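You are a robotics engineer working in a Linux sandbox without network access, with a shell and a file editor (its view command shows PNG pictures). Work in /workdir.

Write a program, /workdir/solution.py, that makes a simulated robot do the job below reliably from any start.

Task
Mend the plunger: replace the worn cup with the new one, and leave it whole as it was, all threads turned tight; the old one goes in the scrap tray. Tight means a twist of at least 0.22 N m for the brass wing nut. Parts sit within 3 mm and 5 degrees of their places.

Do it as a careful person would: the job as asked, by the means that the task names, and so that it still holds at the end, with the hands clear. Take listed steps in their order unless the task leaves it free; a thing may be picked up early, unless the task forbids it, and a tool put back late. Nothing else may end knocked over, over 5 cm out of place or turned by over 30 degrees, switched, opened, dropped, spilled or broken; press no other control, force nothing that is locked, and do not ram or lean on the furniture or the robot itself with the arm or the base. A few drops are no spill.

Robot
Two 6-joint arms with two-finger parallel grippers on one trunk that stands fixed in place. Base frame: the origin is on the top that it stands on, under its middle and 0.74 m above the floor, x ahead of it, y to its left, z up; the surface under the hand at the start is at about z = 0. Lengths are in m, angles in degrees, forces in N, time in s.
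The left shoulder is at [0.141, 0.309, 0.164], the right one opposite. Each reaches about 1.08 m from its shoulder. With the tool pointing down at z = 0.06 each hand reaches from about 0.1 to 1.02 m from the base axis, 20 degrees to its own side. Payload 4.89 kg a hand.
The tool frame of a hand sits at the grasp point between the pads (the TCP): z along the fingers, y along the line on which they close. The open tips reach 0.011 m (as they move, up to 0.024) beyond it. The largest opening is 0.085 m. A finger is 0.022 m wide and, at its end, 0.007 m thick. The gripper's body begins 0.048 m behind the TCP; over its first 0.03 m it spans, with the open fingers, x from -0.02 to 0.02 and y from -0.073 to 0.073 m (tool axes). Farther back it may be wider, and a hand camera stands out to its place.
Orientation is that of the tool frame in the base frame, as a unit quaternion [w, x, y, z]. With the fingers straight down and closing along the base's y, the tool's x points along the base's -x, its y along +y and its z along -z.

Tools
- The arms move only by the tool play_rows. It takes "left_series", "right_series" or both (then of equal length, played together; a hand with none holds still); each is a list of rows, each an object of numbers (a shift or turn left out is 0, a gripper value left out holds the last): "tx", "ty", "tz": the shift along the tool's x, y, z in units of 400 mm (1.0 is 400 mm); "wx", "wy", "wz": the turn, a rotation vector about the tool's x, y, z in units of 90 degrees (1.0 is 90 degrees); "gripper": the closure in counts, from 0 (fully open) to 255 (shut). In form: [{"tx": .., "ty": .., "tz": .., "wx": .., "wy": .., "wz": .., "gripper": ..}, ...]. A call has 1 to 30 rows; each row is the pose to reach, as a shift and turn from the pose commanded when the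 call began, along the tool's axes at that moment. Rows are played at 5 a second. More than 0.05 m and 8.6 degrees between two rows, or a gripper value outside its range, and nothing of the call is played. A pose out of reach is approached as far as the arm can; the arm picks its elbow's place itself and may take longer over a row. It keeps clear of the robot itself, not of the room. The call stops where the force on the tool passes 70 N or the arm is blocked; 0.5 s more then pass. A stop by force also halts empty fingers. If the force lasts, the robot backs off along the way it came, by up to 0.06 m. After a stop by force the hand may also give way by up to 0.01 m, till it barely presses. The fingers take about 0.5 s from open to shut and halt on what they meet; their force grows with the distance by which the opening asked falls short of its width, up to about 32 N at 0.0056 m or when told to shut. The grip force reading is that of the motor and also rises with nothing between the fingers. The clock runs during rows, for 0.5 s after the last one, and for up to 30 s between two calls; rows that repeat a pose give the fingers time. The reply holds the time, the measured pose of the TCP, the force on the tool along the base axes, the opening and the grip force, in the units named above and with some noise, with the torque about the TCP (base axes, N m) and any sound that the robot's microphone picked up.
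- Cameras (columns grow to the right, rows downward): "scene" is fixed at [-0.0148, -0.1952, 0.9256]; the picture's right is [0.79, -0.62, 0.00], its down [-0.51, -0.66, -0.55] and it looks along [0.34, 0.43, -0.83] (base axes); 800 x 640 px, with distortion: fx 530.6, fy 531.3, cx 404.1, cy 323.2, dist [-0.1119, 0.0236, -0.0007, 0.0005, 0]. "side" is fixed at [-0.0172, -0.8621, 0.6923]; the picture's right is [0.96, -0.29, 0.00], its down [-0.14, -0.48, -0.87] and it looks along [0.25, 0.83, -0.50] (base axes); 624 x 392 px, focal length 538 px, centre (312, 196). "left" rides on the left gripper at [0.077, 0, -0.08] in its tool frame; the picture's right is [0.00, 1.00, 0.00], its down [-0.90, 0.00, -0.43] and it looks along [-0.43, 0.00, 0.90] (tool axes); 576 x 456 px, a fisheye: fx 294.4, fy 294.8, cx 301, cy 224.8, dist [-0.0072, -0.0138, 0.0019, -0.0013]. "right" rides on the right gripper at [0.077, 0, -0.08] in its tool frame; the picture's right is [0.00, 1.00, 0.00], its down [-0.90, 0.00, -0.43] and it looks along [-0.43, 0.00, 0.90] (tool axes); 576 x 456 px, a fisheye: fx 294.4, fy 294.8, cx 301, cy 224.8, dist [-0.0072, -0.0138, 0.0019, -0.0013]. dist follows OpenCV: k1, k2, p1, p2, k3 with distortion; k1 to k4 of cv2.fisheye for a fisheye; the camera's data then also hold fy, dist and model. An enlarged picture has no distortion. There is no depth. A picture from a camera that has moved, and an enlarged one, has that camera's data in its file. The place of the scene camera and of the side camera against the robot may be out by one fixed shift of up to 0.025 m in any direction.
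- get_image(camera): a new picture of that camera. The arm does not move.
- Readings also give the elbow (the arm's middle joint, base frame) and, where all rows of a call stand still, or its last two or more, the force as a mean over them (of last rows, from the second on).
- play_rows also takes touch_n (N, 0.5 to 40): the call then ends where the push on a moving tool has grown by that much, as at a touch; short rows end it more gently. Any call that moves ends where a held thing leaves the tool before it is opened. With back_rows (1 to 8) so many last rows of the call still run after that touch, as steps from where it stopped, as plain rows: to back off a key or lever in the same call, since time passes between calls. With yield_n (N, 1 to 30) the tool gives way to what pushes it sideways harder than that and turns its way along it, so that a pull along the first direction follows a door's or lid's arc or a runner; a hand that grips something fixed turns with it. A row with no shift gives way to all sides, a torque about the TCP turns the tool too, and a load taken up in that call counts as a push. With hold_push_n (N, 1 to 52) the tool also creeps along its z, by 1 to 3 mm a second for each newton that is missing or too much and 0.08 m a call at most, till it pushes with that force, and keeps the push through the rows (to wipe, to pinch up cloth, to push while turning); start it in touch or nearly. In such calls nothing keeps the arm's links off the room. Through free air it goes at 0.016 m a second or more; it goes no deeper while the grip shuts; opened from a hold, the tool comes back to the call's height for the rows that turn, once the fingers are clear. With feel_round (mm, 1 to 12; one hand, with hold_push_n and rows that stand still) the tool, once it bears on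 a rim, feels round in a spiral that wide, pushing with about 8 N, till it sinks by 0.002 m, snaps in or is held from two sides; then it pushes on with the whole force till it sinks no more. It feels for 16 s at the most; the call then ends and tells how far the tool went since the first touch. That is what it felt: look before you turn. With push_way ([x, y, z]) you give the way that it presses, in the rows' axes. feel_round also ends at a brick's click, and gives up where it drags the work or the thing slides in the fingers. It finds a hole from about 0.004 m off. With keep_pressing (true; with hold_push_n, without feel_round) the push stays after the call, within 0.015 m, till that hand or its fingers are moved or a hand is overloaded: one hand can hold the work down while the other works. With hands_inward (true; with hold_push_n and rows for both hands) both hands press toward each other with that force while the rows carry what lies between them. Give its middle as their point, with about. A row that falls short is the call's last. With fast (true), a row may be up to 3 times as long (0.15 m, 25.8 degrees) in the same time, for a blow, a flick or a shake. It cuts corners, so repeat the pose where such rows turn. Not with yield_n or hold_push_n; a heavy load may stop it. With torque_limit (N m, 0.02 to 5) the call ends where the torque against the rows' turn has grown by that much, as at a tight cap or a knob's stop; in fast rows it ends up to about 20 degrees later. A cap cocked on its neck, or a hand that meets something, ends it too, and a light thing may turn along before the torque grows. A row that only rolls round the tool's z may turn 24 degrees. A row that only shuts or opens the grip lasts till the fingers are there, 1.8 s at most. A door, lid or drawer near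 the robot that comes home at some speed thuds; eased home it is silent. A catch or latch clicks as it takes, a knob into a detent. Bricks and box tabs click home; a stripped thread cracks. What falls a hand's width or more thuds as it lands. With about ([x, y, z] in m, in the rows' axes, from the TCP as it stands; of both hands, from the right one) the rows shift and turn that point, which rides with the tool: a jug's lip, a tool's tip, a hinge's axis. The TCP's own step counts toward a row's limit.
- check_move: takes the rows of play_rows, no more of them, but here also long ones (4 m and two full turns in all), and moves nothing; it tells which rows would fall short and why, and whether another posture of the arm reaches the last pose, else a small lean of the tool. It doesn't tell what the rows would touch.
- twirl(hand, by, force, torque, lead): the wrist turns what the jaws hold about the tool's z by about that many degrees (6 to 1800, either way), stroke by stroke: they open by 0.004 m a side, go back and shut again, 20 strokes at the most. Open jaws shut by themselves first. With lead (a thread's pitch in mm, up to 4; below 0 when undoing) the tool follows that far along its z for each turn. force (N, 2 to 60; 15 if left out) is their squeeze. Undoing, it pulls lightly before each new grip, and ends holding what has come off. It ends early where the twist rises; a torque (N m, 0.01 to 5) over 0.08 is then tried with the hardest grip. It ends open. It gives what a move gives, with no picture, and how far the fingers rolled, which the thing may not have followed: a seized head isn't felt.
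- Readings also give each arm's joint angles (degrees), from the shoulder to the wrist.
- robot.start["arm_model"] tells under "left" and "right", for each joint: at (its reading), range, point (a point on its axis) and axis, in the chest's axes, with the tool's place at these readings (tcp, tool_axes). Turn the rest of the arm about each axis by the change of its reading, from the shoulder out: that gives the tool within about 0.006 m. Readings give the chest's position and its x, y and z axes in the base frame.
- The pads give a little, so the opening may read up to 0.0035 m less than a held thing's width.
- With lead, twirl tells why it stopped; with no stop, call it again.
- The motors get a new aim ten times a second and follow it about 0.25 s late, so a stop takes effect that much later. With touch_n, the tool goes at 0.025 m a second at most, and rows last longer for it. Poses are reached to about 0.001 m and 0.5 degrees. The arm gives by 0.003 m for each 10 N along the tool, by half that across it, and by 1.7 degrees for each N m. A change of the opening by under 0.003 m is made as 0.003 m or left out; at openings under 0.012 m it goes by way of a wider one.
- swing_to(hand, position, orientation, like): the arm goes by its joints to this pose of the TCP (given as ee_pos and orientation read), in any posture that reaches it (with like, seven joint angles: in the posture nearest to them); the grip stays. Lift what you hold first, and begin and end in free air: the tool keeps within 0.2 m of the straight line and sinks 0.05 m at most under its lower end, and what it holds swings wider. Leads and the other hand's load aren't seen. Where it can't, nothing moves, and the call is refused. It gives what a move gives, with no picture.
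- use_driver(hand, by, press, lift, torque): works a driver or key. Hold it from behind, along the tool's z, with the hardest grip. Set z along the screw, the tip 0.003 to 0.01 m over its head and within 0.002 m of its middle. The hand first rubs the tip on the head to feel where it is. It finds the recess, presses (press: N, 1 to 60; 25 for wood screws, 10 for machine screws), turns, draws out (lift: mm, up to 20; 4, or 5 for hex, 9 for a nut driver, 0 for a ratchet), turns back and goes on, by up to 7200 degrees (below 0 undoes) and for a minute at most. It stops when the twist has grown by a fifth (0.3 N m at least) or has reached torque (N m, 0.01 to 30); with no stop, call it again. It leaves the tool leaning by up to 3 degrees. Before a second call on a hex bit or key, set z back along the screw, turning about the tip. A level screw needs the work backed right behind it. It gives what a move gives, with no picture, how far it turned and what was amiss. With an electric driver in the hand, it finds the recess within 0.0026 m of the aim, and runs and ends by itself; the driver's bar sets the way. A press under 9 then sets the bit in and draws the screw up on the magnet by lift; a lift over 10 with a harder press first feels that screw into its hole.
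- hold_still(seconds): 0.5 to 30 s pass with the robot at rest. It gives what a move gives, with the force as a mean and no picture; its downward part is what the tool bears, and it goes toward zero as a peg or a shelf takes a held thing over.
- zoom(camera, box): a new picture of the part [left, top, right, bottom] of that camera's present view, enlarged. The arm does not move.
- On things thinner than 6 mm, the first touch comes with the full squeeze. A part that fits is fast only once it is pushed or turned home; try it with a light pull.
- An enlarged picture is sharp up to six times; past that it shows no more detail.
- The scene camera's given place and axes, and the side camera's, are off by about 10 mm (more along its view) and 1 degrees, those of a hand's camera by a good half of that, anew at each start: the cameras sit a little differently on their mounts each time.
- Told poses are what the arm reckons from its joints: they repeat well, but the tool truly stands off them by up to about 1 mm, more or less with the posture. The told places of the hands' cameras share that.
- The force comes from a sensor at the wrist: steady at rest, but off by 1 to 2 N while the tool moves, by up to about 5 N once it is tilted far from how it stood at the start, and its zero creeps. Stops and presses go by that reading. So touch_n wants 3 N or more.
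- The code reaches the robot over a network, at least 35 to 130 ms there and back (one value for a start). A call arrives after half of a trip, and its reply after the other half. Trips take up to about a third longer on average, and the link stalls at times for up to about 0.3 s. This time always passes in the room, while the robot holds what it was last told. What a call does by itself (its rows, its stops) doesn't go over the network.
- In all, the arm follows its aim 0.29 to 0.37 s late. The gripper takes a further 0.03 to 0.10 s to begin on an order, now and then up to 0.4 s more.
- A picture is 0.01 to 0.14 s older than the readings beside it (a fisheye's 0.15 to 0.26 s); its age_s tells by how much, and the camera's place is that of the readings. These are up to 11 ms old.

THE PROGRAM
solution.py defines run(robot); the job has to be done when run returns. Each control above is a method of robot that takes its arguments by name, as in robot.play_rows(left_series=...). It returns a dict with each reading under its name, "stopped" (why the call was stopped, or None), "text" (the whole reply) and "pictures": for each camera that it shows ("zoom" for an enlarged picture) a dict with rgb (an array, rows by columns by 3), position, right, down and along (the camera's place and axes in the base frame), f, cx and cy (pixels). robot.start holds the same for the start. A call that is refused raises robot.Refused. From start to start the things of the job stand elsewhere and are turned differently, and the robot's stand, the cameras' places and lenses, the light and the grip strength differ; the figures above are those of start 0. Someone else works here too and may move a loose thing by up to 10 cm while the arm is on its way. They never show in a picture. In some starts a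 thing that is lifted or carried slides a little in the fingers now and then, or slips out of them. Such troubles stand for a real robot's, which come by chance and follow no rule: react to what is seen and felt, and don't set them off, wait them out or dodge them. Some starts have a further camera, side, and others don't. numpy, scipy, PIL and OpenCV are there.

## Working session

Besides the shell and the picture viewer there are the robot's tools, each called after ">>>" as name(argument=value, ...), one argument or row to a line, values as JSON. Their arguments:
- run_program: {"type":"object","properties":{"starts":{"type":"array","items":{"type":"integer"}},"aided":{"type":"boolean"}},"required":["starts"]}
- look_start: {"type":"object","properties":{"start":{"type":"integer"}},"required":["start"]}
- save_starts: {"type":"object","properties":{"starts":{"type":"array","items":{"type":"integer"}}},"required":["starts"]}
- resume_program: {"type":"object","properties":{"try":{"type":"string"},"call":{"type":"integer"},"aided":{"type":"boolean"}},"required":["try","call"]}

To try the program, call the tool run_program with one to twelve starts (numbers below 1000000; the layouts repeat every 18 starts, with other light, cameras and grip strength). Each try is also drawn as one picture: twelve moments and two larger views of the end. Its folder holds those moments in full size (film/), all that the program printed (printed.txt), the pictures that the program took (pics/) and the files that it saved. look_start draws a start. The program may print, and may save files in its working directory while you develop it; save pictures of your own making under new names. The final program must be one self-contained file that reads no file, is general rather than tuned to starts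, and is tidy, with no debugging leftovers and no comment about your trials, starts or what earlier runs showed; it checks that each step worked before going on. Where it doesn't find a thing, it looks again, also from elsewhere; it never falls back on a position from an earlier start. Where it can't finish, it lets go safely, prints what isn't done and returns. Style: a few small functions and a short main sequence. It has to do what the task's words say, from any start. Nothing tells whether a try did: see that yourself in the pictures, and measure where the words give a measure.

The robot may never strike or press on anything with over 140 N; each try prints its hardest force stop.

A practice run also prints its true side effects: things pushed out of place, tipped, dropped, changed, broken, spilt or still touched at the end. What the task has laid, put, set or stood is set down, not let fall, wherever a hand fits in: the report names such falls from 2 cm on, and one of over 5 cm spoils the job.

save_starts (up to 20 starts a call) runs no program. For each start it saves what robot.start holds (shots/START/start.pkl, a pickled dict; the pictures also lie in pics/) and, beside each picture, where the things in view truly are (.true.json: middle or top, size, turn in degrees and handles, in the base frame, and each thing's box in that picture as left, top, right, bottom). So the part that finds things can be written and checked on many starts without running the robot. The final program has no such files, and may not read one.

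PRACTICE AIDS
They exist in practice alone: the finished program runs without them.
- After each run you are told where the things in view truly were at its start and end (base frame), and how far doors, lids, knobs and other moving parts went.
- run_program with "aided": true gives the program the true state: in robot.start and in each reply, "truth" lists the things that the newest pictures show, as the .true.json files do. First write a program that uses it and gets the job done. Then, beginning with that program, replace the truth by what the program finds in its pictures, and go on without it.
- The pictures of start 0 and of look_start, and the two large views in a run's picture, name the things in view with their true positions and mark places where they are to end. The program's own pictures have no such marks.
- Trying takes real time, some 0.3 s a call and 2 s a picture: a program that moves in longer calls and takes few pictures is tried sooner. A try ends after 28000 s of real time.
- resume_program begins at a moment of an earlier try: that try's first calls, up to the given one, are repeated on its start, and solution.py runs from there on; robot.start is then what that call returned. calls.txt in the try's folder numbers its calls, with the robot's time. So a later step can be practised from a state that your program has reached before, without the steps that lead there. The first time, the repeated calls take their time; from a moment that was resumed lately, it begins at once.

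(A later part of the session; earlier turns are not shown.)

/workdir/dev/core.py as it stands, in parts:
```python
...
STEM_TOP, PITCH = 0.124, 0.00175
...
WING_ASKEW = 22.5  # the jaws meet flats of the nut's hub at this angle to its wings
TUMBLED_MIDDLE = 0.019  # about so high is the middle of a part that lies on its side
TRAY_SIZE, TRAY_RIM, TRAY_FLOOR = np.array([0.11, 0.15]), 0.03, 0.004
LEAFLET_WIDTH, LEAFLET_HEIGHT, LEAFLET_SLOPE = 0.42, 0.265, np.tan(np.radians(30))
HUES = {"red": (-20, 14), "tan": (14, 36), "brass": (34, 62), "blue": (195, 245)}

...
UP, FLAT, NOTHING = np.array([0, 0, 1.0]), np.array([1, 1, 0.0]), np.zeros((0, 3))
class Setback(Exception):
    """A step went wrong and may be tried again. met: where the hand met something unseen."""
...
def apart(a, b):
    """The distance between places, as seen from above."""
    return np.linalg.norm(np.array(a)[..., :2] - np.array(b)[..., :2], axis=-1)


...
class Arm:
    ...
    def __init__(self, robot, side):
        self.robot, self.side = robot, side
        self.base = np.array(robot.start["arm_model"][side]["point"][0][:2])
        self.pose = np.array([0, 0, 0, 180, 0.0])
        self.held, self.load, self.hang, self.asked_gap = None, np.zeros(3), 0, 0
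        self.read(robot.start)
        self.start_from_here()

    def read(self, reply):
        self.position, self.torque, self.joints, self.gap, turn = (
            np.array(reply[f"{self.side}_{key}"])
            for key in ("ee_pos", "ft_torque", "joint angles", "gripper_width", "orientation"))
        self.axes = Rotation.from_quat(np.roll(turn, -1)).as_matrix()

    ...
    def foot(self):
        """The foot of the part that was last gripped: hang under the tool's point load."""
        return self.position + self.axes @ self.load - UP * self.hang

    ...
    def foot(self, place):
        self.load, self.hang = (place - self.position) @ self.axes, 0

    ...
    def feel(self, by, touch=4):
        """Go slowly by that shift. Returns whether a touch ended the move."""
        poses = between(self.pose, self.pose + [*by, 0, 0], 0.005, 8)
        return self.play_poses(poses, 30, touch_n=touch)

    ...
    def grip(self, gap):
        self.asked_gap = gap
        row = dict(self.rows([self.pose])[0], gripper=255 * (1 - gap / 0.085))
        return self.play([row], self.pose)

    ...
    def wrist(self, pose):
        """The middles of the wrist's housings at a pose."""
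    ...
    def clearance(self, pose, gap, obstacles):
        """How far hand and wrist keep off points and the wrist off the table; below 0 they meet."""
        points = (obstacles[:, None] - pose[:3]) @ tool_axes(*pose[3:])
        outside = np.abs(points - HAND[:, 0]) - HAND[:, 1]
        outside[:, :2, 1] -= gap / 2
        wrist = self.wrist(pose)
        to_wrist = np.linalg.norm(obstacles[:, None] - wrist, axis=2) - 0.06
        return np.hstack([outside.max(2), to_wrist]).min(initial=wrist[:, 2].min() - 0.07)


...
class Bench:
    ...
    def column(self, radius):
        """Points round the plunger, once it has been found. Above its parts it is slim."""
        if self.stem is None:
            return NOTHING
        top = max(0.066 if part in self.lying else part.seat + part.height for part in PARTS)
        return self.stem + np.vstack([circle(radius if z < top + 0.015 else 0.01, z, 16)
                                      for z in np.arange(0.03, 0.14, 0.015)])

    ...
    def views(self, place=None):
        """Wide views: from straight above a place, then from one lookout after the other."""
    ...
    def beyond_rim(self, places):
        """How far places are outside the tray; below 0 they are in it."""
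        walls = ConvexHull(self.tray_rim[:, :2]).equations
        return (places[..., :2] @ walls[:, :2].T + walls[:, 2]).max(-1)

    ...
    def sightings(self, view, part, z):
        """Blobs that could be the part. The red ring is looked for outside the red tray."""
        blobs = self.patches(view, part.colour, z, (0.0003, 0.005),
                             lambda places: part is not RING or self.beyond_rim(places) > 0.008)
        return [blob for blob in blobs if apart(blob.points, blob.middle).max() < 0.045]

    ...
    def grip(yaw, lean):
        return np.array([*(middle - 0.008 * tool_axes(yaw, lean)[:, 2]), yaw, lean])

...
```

```bash
cd /workdir; cat -n dev/core.py | sed -n 500,1000p
```

```text
   500	
   501	    def approach(self, poses, part, above=0):
   502	        pose = self.go_to_best(poses, part, above, brush=True)
   503	        if pose is None:
   504	            raise Setback(f"the hand has no room or reach at the {part.name}")
   505	        return pose
   506	
   507	    def free_spots(self, part, wanted=0.07):
   508	        """Places on the table with room round them, those near the plunger and in front first."""
   509	        spots = self.stem + np.vstack([circle(r, 0, 24) for r in np.arange(0.11, 0.24, 0.025)])
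   510	        things = np.vstack([self.low_things(part), self.leaflet - (0.02, 0, 0), *self.tried])
   511	        room = cKDTree(things[:, :2]).query(spots[:, :2])[0]
   512	        for middle, radius in (((0, 0), 0.1), (self.idle_arm.base, 0.13), (self.tray, 0.07)):
   513	            room = np.minimum(room, apart(spots, middle) - radius)
   514	        remote = 0.15 * apart(spots, self.stem) + 0.3 * np.maximum(0.13 - spots[:, 0], 0)
   515	        return [spots[k] for k in np.argsort(remote - np.minimum(room, wanted)) if room[k] > 0.04]
   516	
   517	    def views(self, place=None):
   518	        """Wide views: from straight above a place, then from one lookout after the other."""
   519	        if place is not None:
   520	            poses = [np.array([*(place - 0.075 * tool_axes(yaw)[:, 0])[:2], TRAVEL + 0.02, yaw, 0])
   521	                     for yaw in YAWS[::2]]
   522	            if self.go_to_best(poses, WORN_CUP) is not None:
   523	                yield self.eye.wide()
   524	        for pose in LOOKOUTS:
   525	            if self.travel(pose):
   526	                yield self.eye.wide()
   527	
   528	    def patches(self, view, colour, z, areas, *where):
   529	        """Blobs of a fitting area that aren't drawings on the leaflet or parts of the plunger."""
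   530	        known = cKDTree(np.vstack([self.leaflet, self.column(0.02)]))
   531	        depths = np.linspace(0, view.place[2] / (view.place[2] - z), 100)[:, None]
   532	        return [blob for blob in view.blobs(colour, z, *where) if areas[0] < blob.area < areas[1]
   533	                and known.query(view.place + depths * (blob.middle - view.place))[0].min() > 0.009]
   534	
   535	    def plungers(self, view):
   536	        """Middles of brass nuts that stand over a blue stand."""
   537	        nuts = [blob.middle for blob in self.patches(view, "brass", STEM_TOP, (0.0005, 0.002))]
   538	        return [nut for nut in nuts
   539	                if view.shows("blue", nut * FLAT + circle(0.035, 0.012)[None]).mean() > 0.25]
   540	
   541	    def find_tray(self, views):
   542	        """Take the tray's place from the first of some views that shows it whole."""
   543	        for view in views:
   544	            for blob in self.patches(view, "red", TRAY_RIM * 0.8, (0.008, 0.025)):
   545	                box = cv2.minAreaRect(np.float32(blob.points[:, :2]))
   546	                if np.abs(np.sort(box[1]) - TRAY_SIZE).max() < 0.015:
   547	                    corners = np.column_stack([cv2.boxPoints(box), [TRAY_RIM] * 4])
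   548	                    self.tray_rim = np.vstack(np.linspace(corners, np.roll(corners, 1, axis=0), 16))
   549	                    self.tray = np.array([*box[0], TRAY_FLOOR])
   550	                    return
   551	        raise Setback("the scrap tray is not to be seen")
   552	
   553	    def beyond_rim(self, places):
   554	        """How far places are outside the tray; below 0 they are in it."""
   555	        walls = ConvexHull(self.tray_rim[:, :2]).equations
   556	        return (places[..., :2] @ walls[:, :2].T + walls[:, 2]).max(-1)
   557	
   558	    def on_stem(self, part):
   559	        """The part's foot if it is the top one on the stem, else None."""
   560	        arm = self.arm
   561	        arm.rise()
   562	        if apart(arm.pose, self.stem) > 0.03 or arm.pose[2] > TRAVEL + 0.03 or arm.pose[4]:
   563	            self.approach([np.array([*self.stem[:2], TRAVEL, yaw, 0]) for yaw in YAWS], part)
   564	        foot = self.eye.locate(part, self.stem + UP * (part.seat + 0.006), reach=0.006)
   565	        return foot if foot is not None and apart(foot, self.stem) < 0.006 else None
   566	
   567	    def standing(self, part, guess):
   568	        """The part's foot if it stands upright on the table, in the tray or on the stand."""
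   569	        foot = self.eye.locate(part, guess * FLAT + UP * 0.003)
   570	        highest = 0.03 if apart(guess, self.stem) < 0.07 else 0.008
   571	        if foot is None or not -0.008 < foot[2] < highest:
   572	            return None
   573	        self.lying[part] = foot
   574	        return foot
   575	
   576	    def sightings(self, view, part, z):
   577	        """Blobs that could be the part. The red ring is looked for outside the red tray."""
   578	        blobs = self.patches(view, part.colour, z, (0.0003, 0.005),
   579	                             lambda places: part is not RING or self.beyond_rim(places) > 0.008)
   580	        return [blob for blob in blobs if apart(blob.points, blob.middle).max() < 0.045]
   581	
   582	    def guesses(self, view, part, last):
   583	        """Places where the view shows the part's colour, those near its last place first."""
   584	        others = [foot for other, foot in self.lying.items() if other is not part]
   585	        places = [blob.middle * FLAT for blob in self.sightings(view, part, part.height / 2)]
   586	        places = [place for place in places if all(apart(place, foot) > 0.015 for foot in others)]
   587	        return sorted(places, key=lambda place: apart(place, last))[:4]
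   588	
   589	    def on_table(self, part, last):
   590	        """Look from here, then from elsewhere. The part's foot, or None if it lies tumbled."""
   591	        self.lying.pop(part, None)
   592	        strays = []
   593	        for view in chain([self.eye.wide()], self.views(last)):
   594	            for guess in self.guesses(view, part, last):
   595	                if self.standing(part, guess) is not None:
   596	                    return self.lying[part]
   597	                strays.append(guess)
   598	        if not strays or apart(strays, last).min() > 0.25:
   599	            raise Setback(f"the {part.name} is not to be seen")
   600	        self.lying[part] = strays[apart(strays, last).argmin()]
   601	        return None
   602	
   603	    def find(self, part):
   604	        """The part's foot, on the stem or on the table; None if it lies tumbled."""
   605	        last = self.lying.get(part, self.arm.position)
   606	        foot = None if part in self.lying else self.on_stem(part)
   607	        return self.on_table(part, last) if foot is None else foot
   608	
   609	    def attitude(self, part):
   610	        """The middle of a tumbled part, and the heading from its foot to its top."""
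   611	        last = self.lying[part]
   612	        for view in self.views(last):
   613	            for blob in self.sightings(view, part, TUMBLED_MIDDLE):
   614	                whole = apart(blob.points, blob.middle).max() < part.radius + 0.007
   615	                if whole and apart(blob.middle, last) < 0.035:
   616	                    return blob.middle, top_heading(view, part, blob.middle)
   617	        raise Setback(f"the {part.name} cannot be made out")
   618	
   619	
   620	def calibrate(bench, foot):
   621	    """Look at the nut from all round and from two heights, to learn the camera's mount."""
   622	    eye, sights = bench.eye, []
   623	    for z, yaw in ((0.22, 180), (0.22, 270), (0.22, 360), (0.16, 360), (0.16, 250), (0.16, 140)):
   624	        if bench.travel([*foot[:2], z, yaw, 0]):
   625	            reach, depth = (0.018, 0.027) if len(sights) < 2 else (0.005, 0.006)
   626	            seen = eye.locate(NUT_ON_STEM, foot, reach, depth)
   627	            if seen is not None:
   628	                sights.append((eye.view.picture, (seen - eye.view.place) @ eye.view.axes))
   629	                eye.mount, foot = solve_mount(sights)
   630	    if len(sights) < 4:
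   631	        raise Setback("the wing nut cannot be made out")
   632	    bench.stem = foot * FLAT
   633	
   634	
   635	# ----------------------------------------------------------------------------- handling parts
   636	
   637	def open_gap(part):
   638	    return 2 * part.radius + 0.018
   639	
   640	
   641	def grip_pose(part, foot, yaw, lean):
   642	    """The pose whose fingertips close on the part."""
   643	    reach = np.interp(part.width, [0.032, 0.050, 0.057], [0.0234, 0.0208, 0.0193])
   644	    tips = foot + UP * (part.tips + 0.011 * abs(np.sin(np.radians(lean))))
   645	    return np.array([*(tips - reach * tool_axes(yaw, lean)[:, 2]), yaw, lean])
   646	
   647	
   648	def carrying(arm, foot, yaw, lean=None):
   649	    """The pose that puts the held part's foot at a place; another lean tips the part over."""
   650	    lean = arm.pose[4] if lean is None else lean
   651	    return np.array([*(foot + UP * arm.hang - tool_axes(yaw, lean) @ arm.load), yaw, lean])
   652	
   653	
   654	def fingertips(arm):
   655	    return arm.position + [(0, side * arm.gap / 2, 0.015) for side in (1, -1)] @ arm.axes.T
   656	
   657	
   658	def yaws_like(*yaws):
   659	    """The yaws in the wrist's range at which the jaws close the same ways as at these."""
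   660	    alike = [yaw % 180 + half for yaw in yaws for half in (0, 180, 360)]
   661	    return [yaw for yaw in alike if YAWS[0] - 10 < yaw < YAWS[-1] + 10]
   662	
   663	
   664	def nut_yaws(bench, foot):
   665	    """Yaws at which the jaws meet flats of the nut that has just been looked at."""
   666	    wings = wing_heading(bench.eye.view, foot)
   667	    return yaws_like(wings + WING_ASKEW, wings - WING_ASKEW)
   668	
   669	
   670	def close_on(arm, part):
   671	    least = max(part.width - 0.006, part.shut + 0.001)
   672	    if arm.grip(part.shut) or not least < arm.gap < part.width + 0.003:
   673	        raise Setback(f"the fingers did not close on the {part.name}")
   674	
   675	
   676	def grasp(bench, part, foot, yaws, leans=(0,)):
   677	    """Go down round the part, looking again above it and beside it, and shut the fingers."""
   678	    arm = bench.arm
   679	    arm.grip(open_gap(part))
   680	    poses = [grip_pose(part, foot, yaw, lean) for yaw in yaws for lean in leans]
   681	    pose = bench.approach(poses, part, above=0.045)
   682	    for _ in range(2):
   683	        foot = bench.eye.locate(part, foot, depth=0.006)
   684	        if foot is None:
   685	            raise Setback(f"the {part.name} is not where it was")
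   686	        if arm.feel(grip_pose(part, foot, *pose[3:])[:3] - arm.position):
   687	            raise Setback(f"a finger met something at the {part.name}", fingertips(arm))
   688	    close_on(arm, part)
   689	    arm.foot = foot
   690	
   691	
   692	def set_down(bench, spots=None, lean=None):
   693	    """Set the held part down on the first of these spots, or of the free ones, that is in reach."""
   694	    arm, part = bench.arm, bench.arm.held
   695	    spots = spots or bench.free_spots(part)
   696	    choices = ([carrying(arm, spot, yaw, lean) for yaw in YAWS] for spot in spots)
   697	    if all(bench.go_to_best(poses, part, above=0.04) is None for poses in choices):
   698	        raise Setback(f"there is no place in reach for the {part.name}")
   699	    if not arm.feel(UP * -0.065, 3) or arm.foot[2] > 0.016:
   700	        raise Setback(f"the {part.name} found no table under it", fingertips(arm))
   701	    bench.lying[part] = arm.foot * FLAT
   702	    arm.release(open_gap(part))
   703	    arm.rise()
   704	
   705	
   706	def reach_for_awkward(bench, part, middle, top):
   707	    """Go above a grip on a part that lies badly. Returns it, and the lean for setting it down.
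   708	
   709	    In the open it is a grip that can raise the part's top; between other things, any grip.
   710	    """
   711	    def grip(yaw, lean):
   712	        return np.array([*(middle - 0.008 * tool_axes(yaw, lean)[:, 2]), yaw, lean])
   713	
   714	    if apart(bench.low_things(part), middle).min() > part.radius + 0.005:
   715	        tippings = TIPPINGS[::-1] if part is NUT else TIPPINGS  # leaning tips miss a low wing
   716	        for (lean, last_lean), yaw in product(tippings, yaws_like(top)):
   717	            raises_top = (last_lean - lean) * np.cos(np.radians(yaw - top)) > 0
   718	            if raises_top and bench.go_to_best([grip(yaw, lean)], part, above=0.06) is not None:
   719	                return grip(yaw, lean), last_lean
   720	    return bench.approach([grip(*turn) for turn in product(YAWS, LEANS)], part, above=0.06), None
   721	
   722	
   723	def rearrange(bench, part):
   724	    """Set a part that lies badly down in the open, tipped over by up to a quarter turn."""
   725	    arm, (middle, top) = bench.arm, bench.attitude(part)
   726	    bench.tried.append(middle)
   727	    arm.grip(open_gap(part))
   728	    pose, last_lean = reach_for_awkward(bench, part, middle, top)
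   729	    arm.feel(UP * -0.075)
   730	    tips = fingertips(arm)
   731	    if arm.position[2] > pose[2] + 0.012:
   732	        raise Setback(f"a finger met something at the {part.name}", tips)
   733	    arm.shift(UP * 0.0055)  # the tips move forward as they shut
   734	    if arm.grip(0) or arm.gap < 0.005:
   735	        raise Setback(f"the fingers did not close on the {part.name}", tips)
   736	    arm.held, arm.foot, arm.hang = part, middle, part.radius
   737	    del bench.lying[part]
   738	    set_down(bench, bench.free_spots(part, 0.11), last_lean)
   739	
   740	
   741	def find_upright(bench, part):
   742	    """The part's foot. It is rearranged first if it lies tumbled or has twice escaped the grip."""
   743	    for _ in range(6):
   744	        foot = bench.find(part)
   745	        if foot is not None and sum(apart(foot, place) < 0.012 for place in bench.tried) < 2:
   746	            return foot
   747	        rearrange(bench, part)
   748	    raise Setback(f"the {part.name} will not stand upright")
   749	
   750	
   751	def take(bench, part):
   752	    """Get the part into the hand, from the stem or from the table, and lift it."""
   753	    arm = bench.arm
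   754	    if arm.held is not part:
   755	        foot = find_upright(bench, part)
   756	        if part in bench.lying:
   757	            bench.tried.append(foot)
   758	            grasp(bench, part, foot, nut_yaws(bench, foot) if part is NUT else YAWS, LEANS)
   759	            del bench.lying[part], bench.tried[-1]
   760	        elif part is NUT:
   761	            unscrew(bench)
   762	        else:
   763	            grasp(bench, part, foot, YAWS)
   764	            if arm.feel(UP * (STEM_TOP + 0.004 - foot[2]), 15):
   765	                raise Setback(f"the {part.name} did not come off the stem")
   766	        arm.held = part
   767	    arm.rise()
   768	
   769	
   770	def hold_over_stem(bench, yaws):
   771	    """Bring the held part over the stem, going by how it is seen to sit in the fingers."""
   772	    arm, part = bench.arm, bench.arm.held
   773	    poses = [carrying(arm, bench.stem + UP * part.seat, yaw) for yaw in yaws]
   774	    bench.approach(poses, part, above=STEM_TOP + 0.02 - part.seat)
   775	    foot = bench.eye.locate(HELD_RING if part is RING else part, arm.foot)
   776	    if foot is None:
   777	        set_down(bench)
   778	        raise Setback(f"the {part.name} sat askew in the fingers")
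   779	    arm.foot = foot
   780	    arm.shift(bench.stem + UP * (STEM_TOP + 0.008) - foot)
   781	
   782	
   783	# --------------------------------------------------------------------------------- the thread
   784	
   785	def grasp_nut(bench, way):
   786	    """Grip the nut on the stem, with room in the wrist for half a turn (way 1 undoes it)."""
   787	    foot = bench.on_stem(NUT)
   788	    if foot is None:
   789	        raise Setback("the wing nut is not on the stem")
   790	    ideal = bench.arm.pose[3] + bench.arm.joints[6] - 90 * way
   791	    offsets = [(yaw - ideal + 90) % 180 - 90 for yaw in nut_yaws(bench, foot)]
   792	    grasp(bench, NUT, foot, [ideal + min(offsets, key=abs)])
   793	
   794	
   795	def regrip(arm, way):
   796	    arm.grip(open_gap(NUT))
   797	    arm.roll(-180 * way)
   798	    close_on(arm, NUT)
   799	
   800	
   801	def thread_holds(arm):
   802	    """Pull lightly on the nut and see whether it stays."""
   803	    pose, height = arm.pose, arm.position[2]
   804	    arm.shift(UP * (height + 0.0035 - pose[2]))
   805	    if arm.position[2] > height + 0.0012:
   806	        return False
   807	    arm.move(pose)
   808	    return True
   809	
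   810	
   811	def unscrew(bench):
   812	    """Undo the nut by half turns, until it comes off in the fingers."""
   813	    arm = bench.arm
   814	    grasp_nut(bench, 1)
   815	    for _ in range(20):
   816	        if arm.roll(180, PITCH):
   817	            raise Setback("the wing nut does not turn")
   818	        if arm.foot[2] > STEM_TOP - 0.005 and not thread_holds(arm):
   819	            return
   820	        regrip(arm, 1)
   821	    raise Setback("the wing nut does not come off")
   822	
   823	
   824	def start_thread(bench):
   825	    """Set the nut on the stem and give it a first half turn."""
   826	    arm = bench.arm
   827	    take(bench, NUT)
   828	    if arm.pose[4]:
   829	        set_down(bench)
   830	        raise Setback("the wing nut has to be gripped anew, from straight above")
   831	    hold_over_stem(bench, [330, 315, 345, 300])
   832	    if arm.feel(UP * -0.012, 3) and arm.foot[2] > STEM_TOP + 0.003:
   833	        raise Setback("the wing nut missed the stem")
   834	    arm.shift(UP * -0.0015)
   835	    arm.roll(-180, 2 * PITCH, 12, torque_limit=0.15)
   836	    if not thread_holds(arm):
   837	        raise Setback("the thread did not take")
   838	    arm.release(open_gap(NUT))
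   839	
   840	
   841	def run_down(bench):
   842	    """Turn the nut down by half turns until it bears."""
   843	    arm = bench.arm
   844	    grasp_nut(bench, -1)
   845	    for _ in range(20):
   846	        near = arm.foot[2] < NUT.seat + 0.0025
   847	        if arm.roll(-180, PITCH, 6 if near else 22.5, torque_limit=0.15):
   848	            arm.grip(open_gap(NUT))
   849	            return
   850	        regrip(arm, -1)
   851	    raise Setback("the wing nut does not come to bear")
   852	
   853	
   854	# ---------------------------------------------------------------------------------- the steps
   855	
   856	def park_idle_arm(bench):
   857	    """Swing the left arm round its base, out of the right arm's way."""
   858	    arm = bench.idle_arm
   859	    arm.rise(0.45)
   860	    heading = heading_of(arm.pose[:2] - arm.base)
   861	    swing = np.linspace([heading, apart(arm.pose, arm.base)], [115, 0.42], 29)[1:]
   862	    arm.play_poses([np.array([*(arm.base + radius * tool_axes(angle)[:2, 0]), arm.pose[2],
   863	                              arm.pose[3] + angle - heading, 0]) for angle, radius in swing], 30)
   864	    if arm.position[1] < arm.base[1] + 0.2:
   865	        raise Setback("the left arm is still in the way")
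   866	
   867	
   868	def survey(bench):
   869	    """Find the leaflet and the plunger, calibrate the camera on it, then find tray and new cup."""
   870	    bench.stem, views, nuts = None, [], []
   871	    for view in bench.views():
   872	        views.append(view)
   873	        if len(views) >= 3:
   874	            bench.leaflet = find_leaflet(views)
   875	            nuts = [nut for seen in views for nut in bench.plungers(seen)]
   876	            if nuts and len(bench.leaflet):
   877	                break
   878	    if not nuts:
   879	        raise Setback("the plunger is not to be seen")
   880	    calibrate(bench, np.median(nuts, axis=0) * FLAT + UP * NUT.seat)
   881	    views = [View(view.picture, bench.eye.mount, view.grey) for view in views]
   882	    bench.leaflet = find_leaflet(views)
   883	    blue = np.vstack([blob.points for view in views for blob in view.blobs("blue", 0.012)])
   884	    bench.stand = blue[apart(blue, bench.stem) < 0.08][::10]
   885	    bench.find_tray(chain(views, bench.views()))
   886	    bench.arm.rise()
   887	    if bench.on_table(NEW_CUP, bench.stem) is None:
   888	        raise Setback("the new cup cannot be made out")
   889	
   890	
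   891	def lay_aside(bench, part):
   892	    take(bench, part)
   893	    set_down(bench)
   894	
   895	
   896	def scrap(bench, part):
   897	    take(bench, part)
   898	    bench.find_tray(bench.views(bench.tray))
   899	    set_down(bench, [bench.tray])
   900	    bench.on_table(part, bench.lying[part])
   901	    bench.find_tray(bench.views(bench.tray))
   902	    if bench.beyond_rim(bench.lying[part]) > -0.01:
   903	        raise Setback(f"the {part.name} is not in the tray")
   904	
   905	
   906	def put_on(bench, part):
   907	    """Slide the part down the stem to its seat."""
   908	    arm = bench.arm
   909	    take(bench, part)
   910	    hold_over_stem(bench, YAWS)
   911	    arm.feel(UP * (part.seat - 0.004 - arm.foot[2]), 7)
   912	    if arm.foot[2] > part.seat + 0.004:
   913	        raise Setback(f"the {part.name} did not go down the stem")
   914	    arm.release(open_gap(part))
   915	    foot = bench.on_stem(part)
   916	    if foot is None or abs(foot[2] - part.seat) > 0.003:
   917	        raise Setback(f"the {part.name} is not on its seat")
   918	
   919	
   920	def screw_on(bench):
   921	    """Start the nut, unless it is well on its thread, and turn it down; undo it if it jams."""
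   922	    foot = None if bench.arm.held or NUT in bench.lying else bench.on_stem(NUT)
   923	    if foot is None or foot[2] > STEM_TOP - 0.005:
   924	        start_thread(bench)
   925	    run_down(bench)
   926	    foot = bench.on_stem(NUT)
   927	    if foot is None or foot[2] > NUT.seat + 0.0025:
   928	        take(bench, NUT)
   929	        raise Setback("the wing nut did not go all the way down")
   930	
   931	
   932	def tighten(bench):
   933	    """Turn the nut on in small steps until two readings in a row show it tight."""
   934	    arm = bench.arm
   935	    grasp_nut(bench, -1)
   936	    arm.grip(open_gap(NUT))
   937	    zero, twists = arm.torque[2], [0]
   938	    close_on(arm, NUT)
   939	    while min(twists[-2:]) < TIGHT:
   940	        if len(twists) > 90:
   941	            raise Setback("the wing nut does not get tight")
   942	        arm.roll(-1 if twists[-1] > 0.1 else -2)
   943	        twists.append(arm.torque[2] - zero)
   944	    arm.grip(open_gap(NUT))
   945	
   946	
   947	def stand_clear(bench):
   948	    if bench.arm.held:
   949	        set_down(bench)
   950	    bench.travel(LOOKOUTS[1])
   951	
   952	
   953	def persist(bench, aim, step, *parts):
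   954	    """Do a step; after a setback get clear and do it again. Returns whether it got done."""
   955	    arm, bench.met, bench.tried = bench.arm, NOTHING, []
   956	    for _ in range(12):
   957	        try:
   958	            if not arm.held and arm.gap < 0.06:
   959	                arm.grip(open_gap(WORN_CUP))
   960	            arm.rise()
   961	            step(bench, *parts)
   962	            return True
   963	        except (Setback, arm.robot.Refused) as trouble:
   964	            print(f"{aim}: {trouble}")
   965	            bench.met = getattr(trouble, "met", NOTHING)
   966	    print(f"Not done: {aim}, and what comes after it.")
   967	    return False
   968	
   969	
   970	STEPS = [("parking the left arm", park_idle_arm),
   971	         ("finding the things", survey),
   972	         *((f"taking off the {part.name}", lay_aside, part) for part in (NUT, RING, FOLLOWER)),
   973	         ("scrapping the worn cup", scrap, WORN_CUP),
   974	         *((f"putting on the {part.name}", put_on, part) for part in (NEW_CUP, FOLLOWER, RING)),
   975	         ("screwing on the wing nut", screw_on),
   976	         ("tightening the wing nut", tighten)]
   977	
   978	
   979	def run(robot):
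   980	    bench = Bench(robot)
   981	    if all(persist(bench, *step) for step in STEPS):
   982	        print("The plunger is mended.")
   983	    persist(bench, "clearing the hand", stand_clear)
```

```bash
cd /workdir; cp dev/core.py dev/core_v4.py; cat dev/mk.sh; echo ----; cat dev/dbg.py; echo ----; cat dev/x_drop.py; echo ----; cat dev/lg.sh; ls runs | tail -30; ls runs/020_start152
```

```text
cd /workdir; cat dev/core.py dev/dbg.py $@ > solution.py; python3 -m py_compile solution.py && echo built
----


# ======== debug wrapper
import sys as _sys, time as _time, traceback as _tb
np.set_printoptions(precision=4, suppress=True, linewidth=250)
_LOG=open('log.txt','w'); _S={'truth':{}, 'n':0, 'clock':0}
def _log(*a):
    print(*a,file=_LOG); _LOG.flush()
_print=print
def print(*a,**k):
    if 'file' not in k: _log('##',*a); a=(f"[{_S['clock']:.0f}]",*a)
    _print(*a,**k)
_NAMES={'wing nut':'brass wing nut','follower':'brass follower','valve ring':'red valve ring'}
def _truth(name):
    t=_S['truth'].get(_NAMES.get(name,name))
    return t
def _where():
    f=_sys._getframe(2); out=[]
    while f is not None:
        n=f.f_code.co_name
        if n in('persist','_run','run'): break
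        if not n.startswith(('<','_')) and n not in('play','play_poses','go_to_best','close'): out.append(n)
        f=f.f_back
    return '/'.join(out[::-1])
class _Robot:
    def __init__(s,r): s._r=r; s.start=r.start; s.Refused=r.Refused
    def __getattr__(s,name):
        f=getattr(s._r,name)
        def call(**k):
            r=f(**k); _S['n']+=1
            if 'clock' in r: _S['clock']=r['clock']
            if 'truth' in r and name in('zoom','get_image'): _S['truth']={t['name']:t for t in r['truth']}
            if name=='check_move':
                if 'every row' not in r['text']: _S['fails']=_S.get('fails',0)+1; _S['why']=r['text'][28:130]
                elif _S.get('fails'): _log('   check:',_S['fails'],'refused, last:',_S['why']); _S['fails']=0
            elif name in('zoom','get_image'):
                _log(f"  #{_S['n']} {name} {_where()} {k.get('box','')}")
            elif 'right_ee_pos' in r:
                q=r['right_orientation']; R=Rotation.from_quat([*q[1:],q[0]]).as_matrix()
                extra=[l for l in r['text'].split('\n') if not l.startswith(('left_','right_','clock','chest','right joints','left joints','head pan','stops so far','truth'))]
                _log(f"#{_S['n']} [{r['clock']:.1f}] {_where()} p={r['right_ee_pos']} yaw={np.degrees(np.arctan2(R[0,1],-R[1,1]))%360:.1f} lean={np.degrees(np.arcsin(R[2,0])):.1f} F={r['right_ft_force']} Tz={r['right_ft_torque'][2]} w={r['right_gripper_width']} g={r['right_gripper_force']} {' | '.join(e[:110] for e in extra)}")
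            return r
        return call
_fit=fit_edges
def fit_edges(view,part,guess,reach,depth,**k):
    foot=_fit(view,part,guess,reach,depth,**k); t=_truth(part.name); s=f"   FIT {part.name} guess={guess} -> {foot}"
    if foot is not None:
        s+=f" shown={(edge_meter(view,part,1.3)(foot[None,:3])>1).reshape(len(part.edges),-1).mean(1).round(2)}"
    if t:
        tf=np.array([*t['centre'][:2],t['foot_top_z'][0]])
        s+=f" TRUE {tf} tilt={t['tilt']} yaw={t['yaw']}"
        if foot is not None: s+=f" err={((foot[:3]-tf)*1000).round(1)}"
    _log(s); return foot
_wh=wing_heading
def wing_heading(*a):
    w=_wh(*a); t=_truth('wing nut'); _log(f"   WINGS {w:.1f} true {t and t['yaw']}"); return w
_fl=find_leaflet
def find_leaflet(views):
    t0=_time.process_time(); p=_fl(views); _log('   LEAFLET',len(p),p[0] if len(p) else '',p[-27] if len(p) else '',_truth('leaflet'),round(_time.process_time()-t0,1)); return p
_sm=solve_mount
def solve_mount(s):
    m,f=_sm(s); _log('   MOUNT',m,f); return m,f
_th=top_heading
def top_heading(v,part,m):
    h=_th(v,part,m); _log('   ENDS',m,h,[(t['name'],t['centre'],t['tilt'],t['yaw']) for t in _S['truth'].values() if 'centre' in t and apart(t['centre'],m)<0.04]); return h
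_run=run
def run(robot):
    try: _run(_Robot(robot))
    except Exception:
        _log(_tb.format_exc()); _print(_tb.format_exc()[-700:])
----

def _drop(bench,part):
    rng=np.random.default_rng(int(abs(bench.stem[0]*1e7+bench.stem[1]*1e8))+len(part.name))
    arm=bench.arm; take(bench,part)
    lean=55
    up=rng.uniform(0.06,0.16)
    for s in bench.free_spots(part):
        if bench.go_to_best([carrying(arm,s,y,lean) for y in YAWS],part,above=up) is not None: break
    arm.release(open_gap(part)); arm.rise()
    bench.eye.wide()
    t=_truth(part.name); _log('## DROPPED',part.name,t and (t['tilt'],t['centre']))
_S2=[]
for st in STEPS:
    if st[1] is put_on: _S2.append(("dropping",_drop,st[2]))
    if st[1] is screw_on: _S2+= [("dropping",_drop,NUT),("starting the nut",start_thread)]; break
    _S2.append(st)
STEPS[:]=_S2
----
# usage: lg.sh dir t0 t1
awk -v a=$2 -v b=$3 '{ if (match($0,/^#[0-9]+ \[[0-9.]+\]/)) { s=$2; gsub(/[\[\]]/,"",s); t=s+0 } if (t>=a && t<=b) print }' $1/log.txt | grep -v "^  #" | sed -E 's/stopped in row ([0-9]+) \(right hand\):/STOP\1/; s/; the commanded.*//; s/, /,/g; s/ lean=-?0\.[0-9]//; s/^(#[0-9]+ \[[0-9.]+\]) ([a-z_]+\/)*([a-z_]+\/[a-z_]+) /\1 \3 /' | cut -c1-${4:-170}
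018_start138
018_start139
018_start140
018_start141
018_start143
018_start144
018_start145
018_start146
019_start130
019_start132
019_start141
019_start145
019_start146
019_start147
019_start148
019_start149
019_start150
019_start151
020_start130
020_start145
020_start146
020_start152
020_start153
020_start154
020_start155
020_start156
020_start157
020_start158
020_start159
020_start160
calls.txt
film
film.png
log.txt
pics
printed.txt
solution.py
```

```bash
cd /workdir; bash dev/lg.sh runs/020_start152 140 175 200 | head -60; sed -n 95,112p runs/020_start152/calls.txt | cut -c1-200
```

```text
#94 [141.0] regrip/roll p=[0.221,0.0998,0.1459] yaw=109.4 F=[0.1,-0.2,-0.8] Tz=0.0 w=0.072 g=0.0 
#95 [142.3] close_on/grip p=[0.2199,0.0993,0.1457] yaw=109.6 F=[-2.3,-0.9,-0.6] Tz=0.01 w=0.0295 g=32.1 
#96 [144.7] unscrew/roll p=[0.2195,0.1004,0.1468] yaw=289.6 F=[-5.3,1.3,-0.4] Tz=-0.05 w=0.0295 g=31.4 
#97 [146.0] shift/move p=[0.2195,0.1004,0.1468] yaw=289.8 F=[-4.0,2.7,-7.8] Tz=-0.03 w=0.0295 g=32.2 
#98 [147.4] thread_holds/move p=[0.2195,0.1004,0.1468] yaw=289.8 F=[-4.7,0.9,-0.2] Tz=-0.03 w=0.0295 g=31.8 
#99 [149.6] regrip/grip p=[0.2195,0.1003,0.1467] yaw=290.0 F=[0.0,0.0,-0.6] Tz=-0.01 w=0.072 g=0.0 
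#100 [151.9] regrip/roll p=[0.2208,0.1004,0.147] yaw=109.3 F=[-0.2,-0.2,-1.2] Tz=0.0 w=0.072 g=0.1 
#101 [153.1] close_on/grip p=[0.2197,0.1002,0.147] yaw=109.5 F=[-3.1,-1.2,-0.5] Tz=0.0 w=0.0295 g=31.9 
#102 [155.4] unscrew/roll p=[0.2202,0.0998,0.1479] yaw=289.5 F=[-1.1,-0.2,-0.9] Tz=0.0 w=0.0295 g=31.9 
#103 [156.8] shift/move p=[0.2204,0.0999,0.1508] yaw=289.4 F=[-0.1,-0.4,-1.6] Tz=-0.01 w=0.0295 g=32.3 
#104 [158.1] shift/move p=[0.2201,0.0996,0.1999] yaw=289.4 F=[0.0,-0.1,-1.5] Tz=-0.01 w=0.0 g=25.9 STOP4 the held thing left the tool
## taking off the wing nut: the wing nut slipped out of the fingers
#105 [159.6] grip p=[0.2201,0.0996,0.1998] yaw=289.4 F=[-0.2,-0.2,-1.3] Tz=-0.01 w=0.0752 g=0.0 
   FIT wing nut guess=[0.22   0.1005 0.116 ] -> None TRUE [0.211 0.104 0.103] tilt=42 yaw=79.0
#109 [161.5] follow/move p=[0.22,0.0995,0.2197] yaw=289.4 F=[0.0,-0.5,-1.2] Tz=0.0 w=0.0752 g=0.1 
#110 [163.1] follow/move p=[0.2008,0.1724,0.2196] yaw=289.4 F=[0.1,-0.3,-1.0] Tz=0.0 w=0.0752 g=0.0 
#111 [164.4] follow/move p=[0.2009,0.1723,0.2196] yaw=285.2 F=[-0.1,-0.6,-1.2] Tz=0.0 w=0.0752 g=0.1 
#114 [166.8] follow/move p=[0.2007,0.1717,0.3598] yaw=285.2 F=[-0.3,0.0,-1.1] Tz=-0.02 w=0.0752 g=0.0 
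#115 [168.6] follow/roll p=[0.2007,0.1719,0.3595] yaw=179.9 F=[-0.2,-0.6,-1.0] Tz=0.01 w=0.0752 g=0.1 
#116 [170.8] follow/move p=[0.1904,-0.0397,0.3597] yaw=180.1 F=[0.2,0.2,-0.9] Tz=0.01 w=0.0752 g=0.0 
#119 [172.8] follow/move p=[0.1898,0.0802,0.3598] yaw=180.1 F=[-0.3,-0.2,-0.9] Tz=-0.01 w=0.0752 g=0.0 
#122 [174.9] follow/move p=[0.1902,0.1998,0.3597] yaw=180.1 F=[-0.3,-0.1,-0.9] Tz=0.0 w=0.0752 g=0.0 
95 142.3 s play_rows
96 144.7 s play_rows
97 146.0 s play_rows
98 147.4 s play_rows
99 149.6 s play_rows
100 151.9 s play_rows
101 153.1 s play_rows
102 155.4 s play_rows
103 156.8 s play_rows
104 158.1 s play_rows
105 159.6 s play_rows
106 159.8 s zoom
107 160.0 s get_image
108 160.2 s check_move
109 161.5 s play_rows
110 163.1 s play_rows
111 164.4 s play_rows
112 164.6 s get_image
```

```bash
cd /workdir; ls runs/020_start152/pics | sed -n 1,60p | tr '\n' ' '; cat dev/mont.py
```

```text
000_left.json 000_left.png 000_right.json 000_right.png 000_scene.json 000_scene.png 000_side.json 000_side.png 007_right.json 007_right.png 011_right.json 011_right.png 014_right.json 014_right.png 019_zoom.json 019_zoom.png 023_zoom.json 023_zoom.png 028_zoom.json 028_zoom.png 031_zoom.json 031_zoom.png 037_zoom.json 037_zoom.png 043_zoom.json 043_zoom.png 046_right.json 046_right.png 047_zoom.json 047_zoom.png 048_zoom.json 048_zoom.png 049_zoom.json 049_zoom.png 054_zoom.json 054_zoom.png 057_zoom.json 057_zoom.png 130_zoom.json 130_zoom.png 131_right.json 131_right.png 136_right.json 136_right.png 142_right.json 142_right.png 145_right.json 145_right.png 148_right.json 148_right.png 154_right.json 154_right.png 157_right.json 157_right.png 163_right.json 163_right.png 168_zoom.json 168_zoom.png 169_right.json 169_right.png import sys, cv2, numpy as np
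def mont(files,out,cols=3,w=None):
    ims=[cv2.imread(f) if isinstance(f,str) else f for f in files]
    w=w or ims[0].shape[1]; h=int(ims[0].shape[0]*w/ims[0].shape[1])
    res=[]
    for f,i in zip(files,ims):
        i=cv2.resize(i,(w,h),interpolation=cv2.INTER_AREA)
        if isinstance(f,str): cv2.putText(i,f.split('/')[-1][:-4],(5,15),0,0.5,(0,255,0),1)
        res.append(i)
    while len(res)%cols: res.append(np.zeros_like(res[0]))
    cv2.imwrite(out,np.vstack([np.hstack(res[i:i+cols]) for i in range(0,len(res),cols)]))
if __name__=='__main__':
    mont(sys.argv[4:],sys.argv[1],int(sys.argv[2]),int(sys.argv[3]))
```

```bash
cd /workdir; P=runs/020_start152/pics; python3 dev/mont.py /tmp/m.png 2 576 $P/130_zoom.png $P/131_right.png $P/136_right.png $P/142_right.png
```

```text
(no output)
```

View /tmp/m.png

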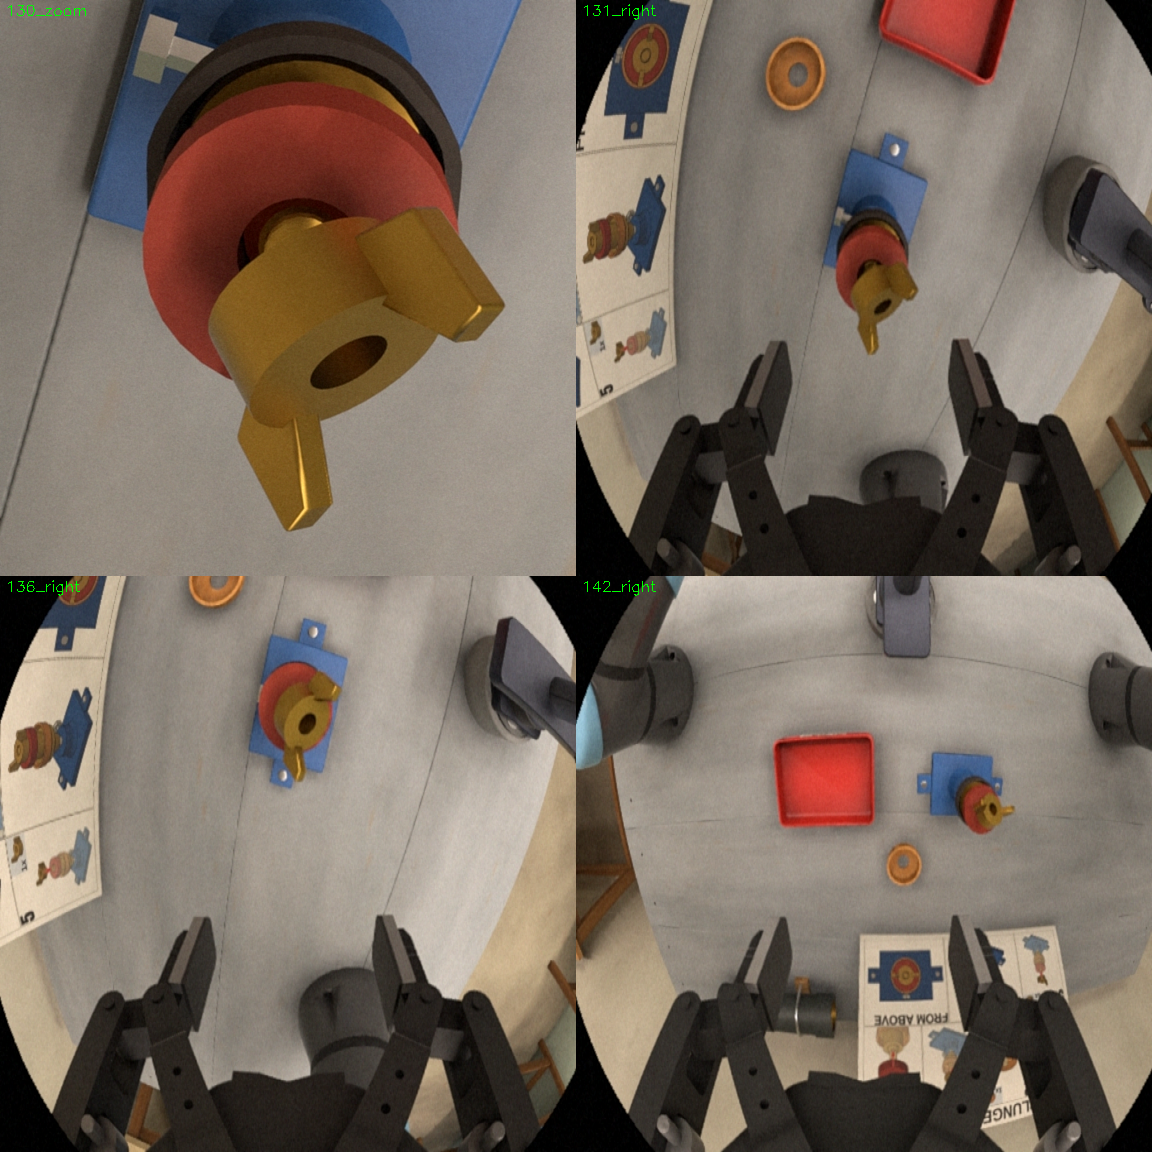

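```bash
cd /workdir; python3 - <<'EOF'
p='dev/core.py'; s=open(p).read()
def rep(a,b):
    global s
    assert s.count(a)==1,(s.count(a),a)
    s=s.replace(a,b)
rep('''TUMBLED_MIDDLE = 0.019  # about so high is the middle of a part that lies on its side
''','''TUMBLED_MIDDLE = 0.019  # about so high is the middle of a part that lies on its side
PERCH = 0.118  # about so high is the underside of a part that hangs askew on the stem's tip
ROOM_BEHIND = 0.35  # the wrist goes no farther beyond the plunger, for the wall behind the table
''')
rep('''        self.held, self.load, self.hang, self.asked_gap = None, np.zeros(3), 0, 0
''','''        self.held, self.load, self.hang, self.asked_gap = None, np.zeros(3), 0, 0
        self.most_x = 0.5
''')
rep('''        """How far hand and wrist keep off points and the wrist off the table; below 0 they meet."""
''','''        """How far hand and wrist keep off points, table and wall; below 0 they meet."""
''')
rep('''        return np.hstack([outside.max(2), to_wrist]).min(initial=wrist[:, 2].min() - 0.07)
''','''        to_room = min(wrist[:, 2].min() - 0.07, self.most_x - wrist[:, 0].max())
        return np.hstack([outside.max(2), to_wrist]).min(initial=to_room)
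''')
rep('''        """Blobs of a fitting area that aren't drawings on the leaflet or parts of the plunger."""
        known = cKDTree(np.vstack([self.leaflet, self.column(0.02)]))
''','''        """Blobs of a fitting area that are neither drawn on the leaflet nor behind the plunger."""
        known = cKDTree(np.vstack([self.leaflet, self.column(0.02) if z < PERCH else NOTHING]))
''')
rep('''        """Look from here, then from elsewhere. The part's foot, or None if it lies tumbled."""
''','''        """Look from here, then from elsewhere. The part's foot, or None unless it stands."""
''')
rep('''        if not strays or apart(strays, last).min() > 0.25:
            raise Setback(f"the {part.name} is not to be seen")
        self.lying[part] = strays[apart(strays, last).argmin()]
        return None
''','''        if strays and apart(strays, last).min() < 0.25:
            self.lying[part] = strays[apart(strays, last).argmin()]
        return None
''')
rep('''        """The part's foot, on the stem or on the table; None if it lies tumbled."""
''','''        """The part's foot, on the stem or on the table; None unless it is seen upright."""
''')
rep('''        """The middle of a tumbled part, and the heading from its foot to its top."""
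        last = self.lying[part]
        for view in self.views(last):
            for blob in self.sightings(view, part, TUMBLED_MIDDLE):
''','''        """The middle of a tumbled or perched part, and the heading from its foot to its top."""
        last = self.lying[part] * FLAT if part in self.lying else self.stem + UP * PERCH
        for view in self.views(last):
            for blob in self.sightings(view, part, last[2] + TUMBLED_MIDDLE):
''')
rep('''        raise Setback(f"the {part.name} cannot be made out")


def calibrate''','''        raise Setback(f"the {part.name} is not to be seen")


def calibrate''')
rep('''    bench.stem = foot * FLAT
''','''    bench.stem, bench.arm.most_x = foot * FLAT, foot[0] + ROOM_BEHIND
''')
rep('''    if arm.grip(0) or arm.gap < 0.005:
        raise Setback(f"the fingers did not close on the {part.name}", tips)
    arm.held, arm.foot, arm.hang = part, middle, part.radius
    del bench.lying[part]
''','''    if arm.grip(0) or arm.gap < (0.005 if part in bench.lying else 0.02):
        raise Setback(f"the fingers did not close on the {part.name}", tips)
    arm.foot, arm.hang = middle, part.radius
    if bench.lying.pop(part, None) is None:
        draw_off(arm, part, 0.02)
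    arm.held = part
''')
rep('''            if arm.feel(UP * (STEM_TOP + 0.004 - foot[2]), 15):
                raise Setback(f"the {part.name} did not come off the stem")
''','''            draw_off(arm, part, STEM_TOP + 0.004 - foot[2])
''')
rep('''def set_down(bench, spots=None, lean=None):''','''def draw_off(arm, part, height):
    if arm.feel(UP * height, 15):
        raise Setback(f"the {part.name} did not come off the stem")


def set_down(bench, spots=None, lean=None):''')
rep('''    if bench.beyond_rim(bench.lying[part]) > -0.01:
''','''    if part not in bench.lying or bench.beyond_rim(bench.lying[part]) > -0.01:
''')
open(p,'w').write(s)
EOF
awk 'length>100' dev/core.py; bash dev/mk.sh dev/x_drop.py
```

```text
built
```

```bash
cd /workdir; python3 - <<'EOF'
p='dev/core.py'; s=open(p).read()
def rep(a,b):
    global s
    assert s.count(a)==1,(s.count(a),a)
    s=s.replace(a,b)
rep("self.most_x = 0.5\n","self.most_x = np.inf\n")
rep("Blobs of a fitting area that are neither drawn on the leaflet nor behind the plunger.","Blobs of a fitting area, but for drawings on the leaflet and, low down, the plunger.")
open(p,'w').write(s)
EOF
awk 'length>100' dev/core.py; bash dev/mk.sh dev/x_drop.py
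```

```text
built
```

>>> run_program(
  starts=[152,145],
  aided=true,
)

```text
start 152: the program ran to its end; ended at 777 s after 668 calls; force stops 0; side effects: none; picture: runs/021_start152/film.png
truly, at the start (base frame, m): new cup middle [0.328, 0.009, 0.009], turned 15.0 degrees; brass follower middle [0.22, 0.1, 0.084], turned -90.0 degrees; red valve ring middle [0.22, 0.1, 0.104], turned -90.0 degrees; brass wing nut middle [0.22, 0.1, 0.123], turned -90.0 degrees; worn cup middle [0.22, 0.1, 0.075], turned -90.0 degrees; scrap top [0.21, -0.115, 0.004], turned -90.0 degrees; leaflet middle [0.547, 0.14, 0.133], turned -91.0 degrees
truly, at the end (base frame, m): new cup middle [0.22, 0.1, 0.075], turned 116.0 degrees; brass follower middle [0.22, 0.1, 0.084], turned -77.0 degrees; red valve ring middle [0.22, 0.1, 0.104], turned -137.0 degrees; brass wing nut middle [0.22, 0.1, 0.133], turned -37.0 degrees; worn cup middle [0.208, -0.112, 0.013], turned -101.0 degrees; scrap top [0.21, -0.115, 0.004], turned -90.0 degrees; scrap tray middle [0.21, -0.115, 0.015], turned -90.0 degrees; leaflet middle [0.547, 0.14, 0.133], turned -91.0 degrees
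[738] starting the nut: the wing nut has to be gripped anew, from straight above
[770] The plunger is mended.

start 145: the program ran to its end; ended at 708 s after 684 calls; force stops 0; side effects: pl scrap was pushed out of place; picture: runs/021_start145/film.png
truly, at the start (base frame, m): new cup middle [0.134, 0.266, 0.009], turned -151.0 degrees; brass follower middle [0.17, 0.15, 0.084], turned -90.0 degrees; red valve ring middle [0.17, 0.15, 0.104], turned -90.0 degrees; brass wing nut middle [0.17, 0.15, 0.123], turned -90.0 degrees; worn cup middle [0.17, 0.15, 0.075], turned -90.0 degrees; scrap top [0.16, -0.065, 0.004], turned -90.0 degrees; leaflet middle [0.407, 0.396, 0.133], turned -109.0 degrees
truly, at the end (base frame, m): new cup middle [0.17, 0.15, 0.075], turned -21.0 degrees; brass follower middle [0.063, 0.179, 0.014], turned 90.0 degrees; red valve ring middle [0.374, 0.032, 0.006], turned -75.0 degrees; brass wing nut middle [0.287, 0.082, 0.013], turned 68.0 degrees; worn cup middle [0.051, 0.257, 0.013], turned -163.0 degrees; scrap top [0.015, 0.27, 0.004], turned -164.0 degrees; scrap tray middle [0.015, 0.27, 0.015], turned -164.0 degrees
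[356] putting on the new cup: a finger met something at the new cup
[500] putting on the follower: a finger met something at the follower
[509] putting on the follower: a finger met something at the follower
[538] putting on the follower: the follower found no table under it
[550] putting on the follower: the follower did not go down the stem
[559] putting on the follower: the follower did not go down the stem
[569] putting on the follower: the follower did not go down the stem
[578] putting on the follower: the follower did not go down the stem
[589] putting on the follower: the follower did not go down the stem
[599] putting on the follower: the follower did not go down the stem
[610] putting on the follower: the follower did not go down the stem
[619] putting on the follower: the follower did not go down the stem
[629] putting on the follower: the follower did not go down the stem
[629] Not done: putting on the follower, and what comes after it.
[638] clearing the hand: the follower found no table under it
[646] clearing the hand: the follower found no table under it
[655] clearing the hand: the follower found no table under it
[664] clearing the hand: the follower found no table under it
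[673] clearing the hand: the follower found no table under it
[681] clearing the hand: the follower found no table under it
[690] clearing the hand: the follower found no table under it
```

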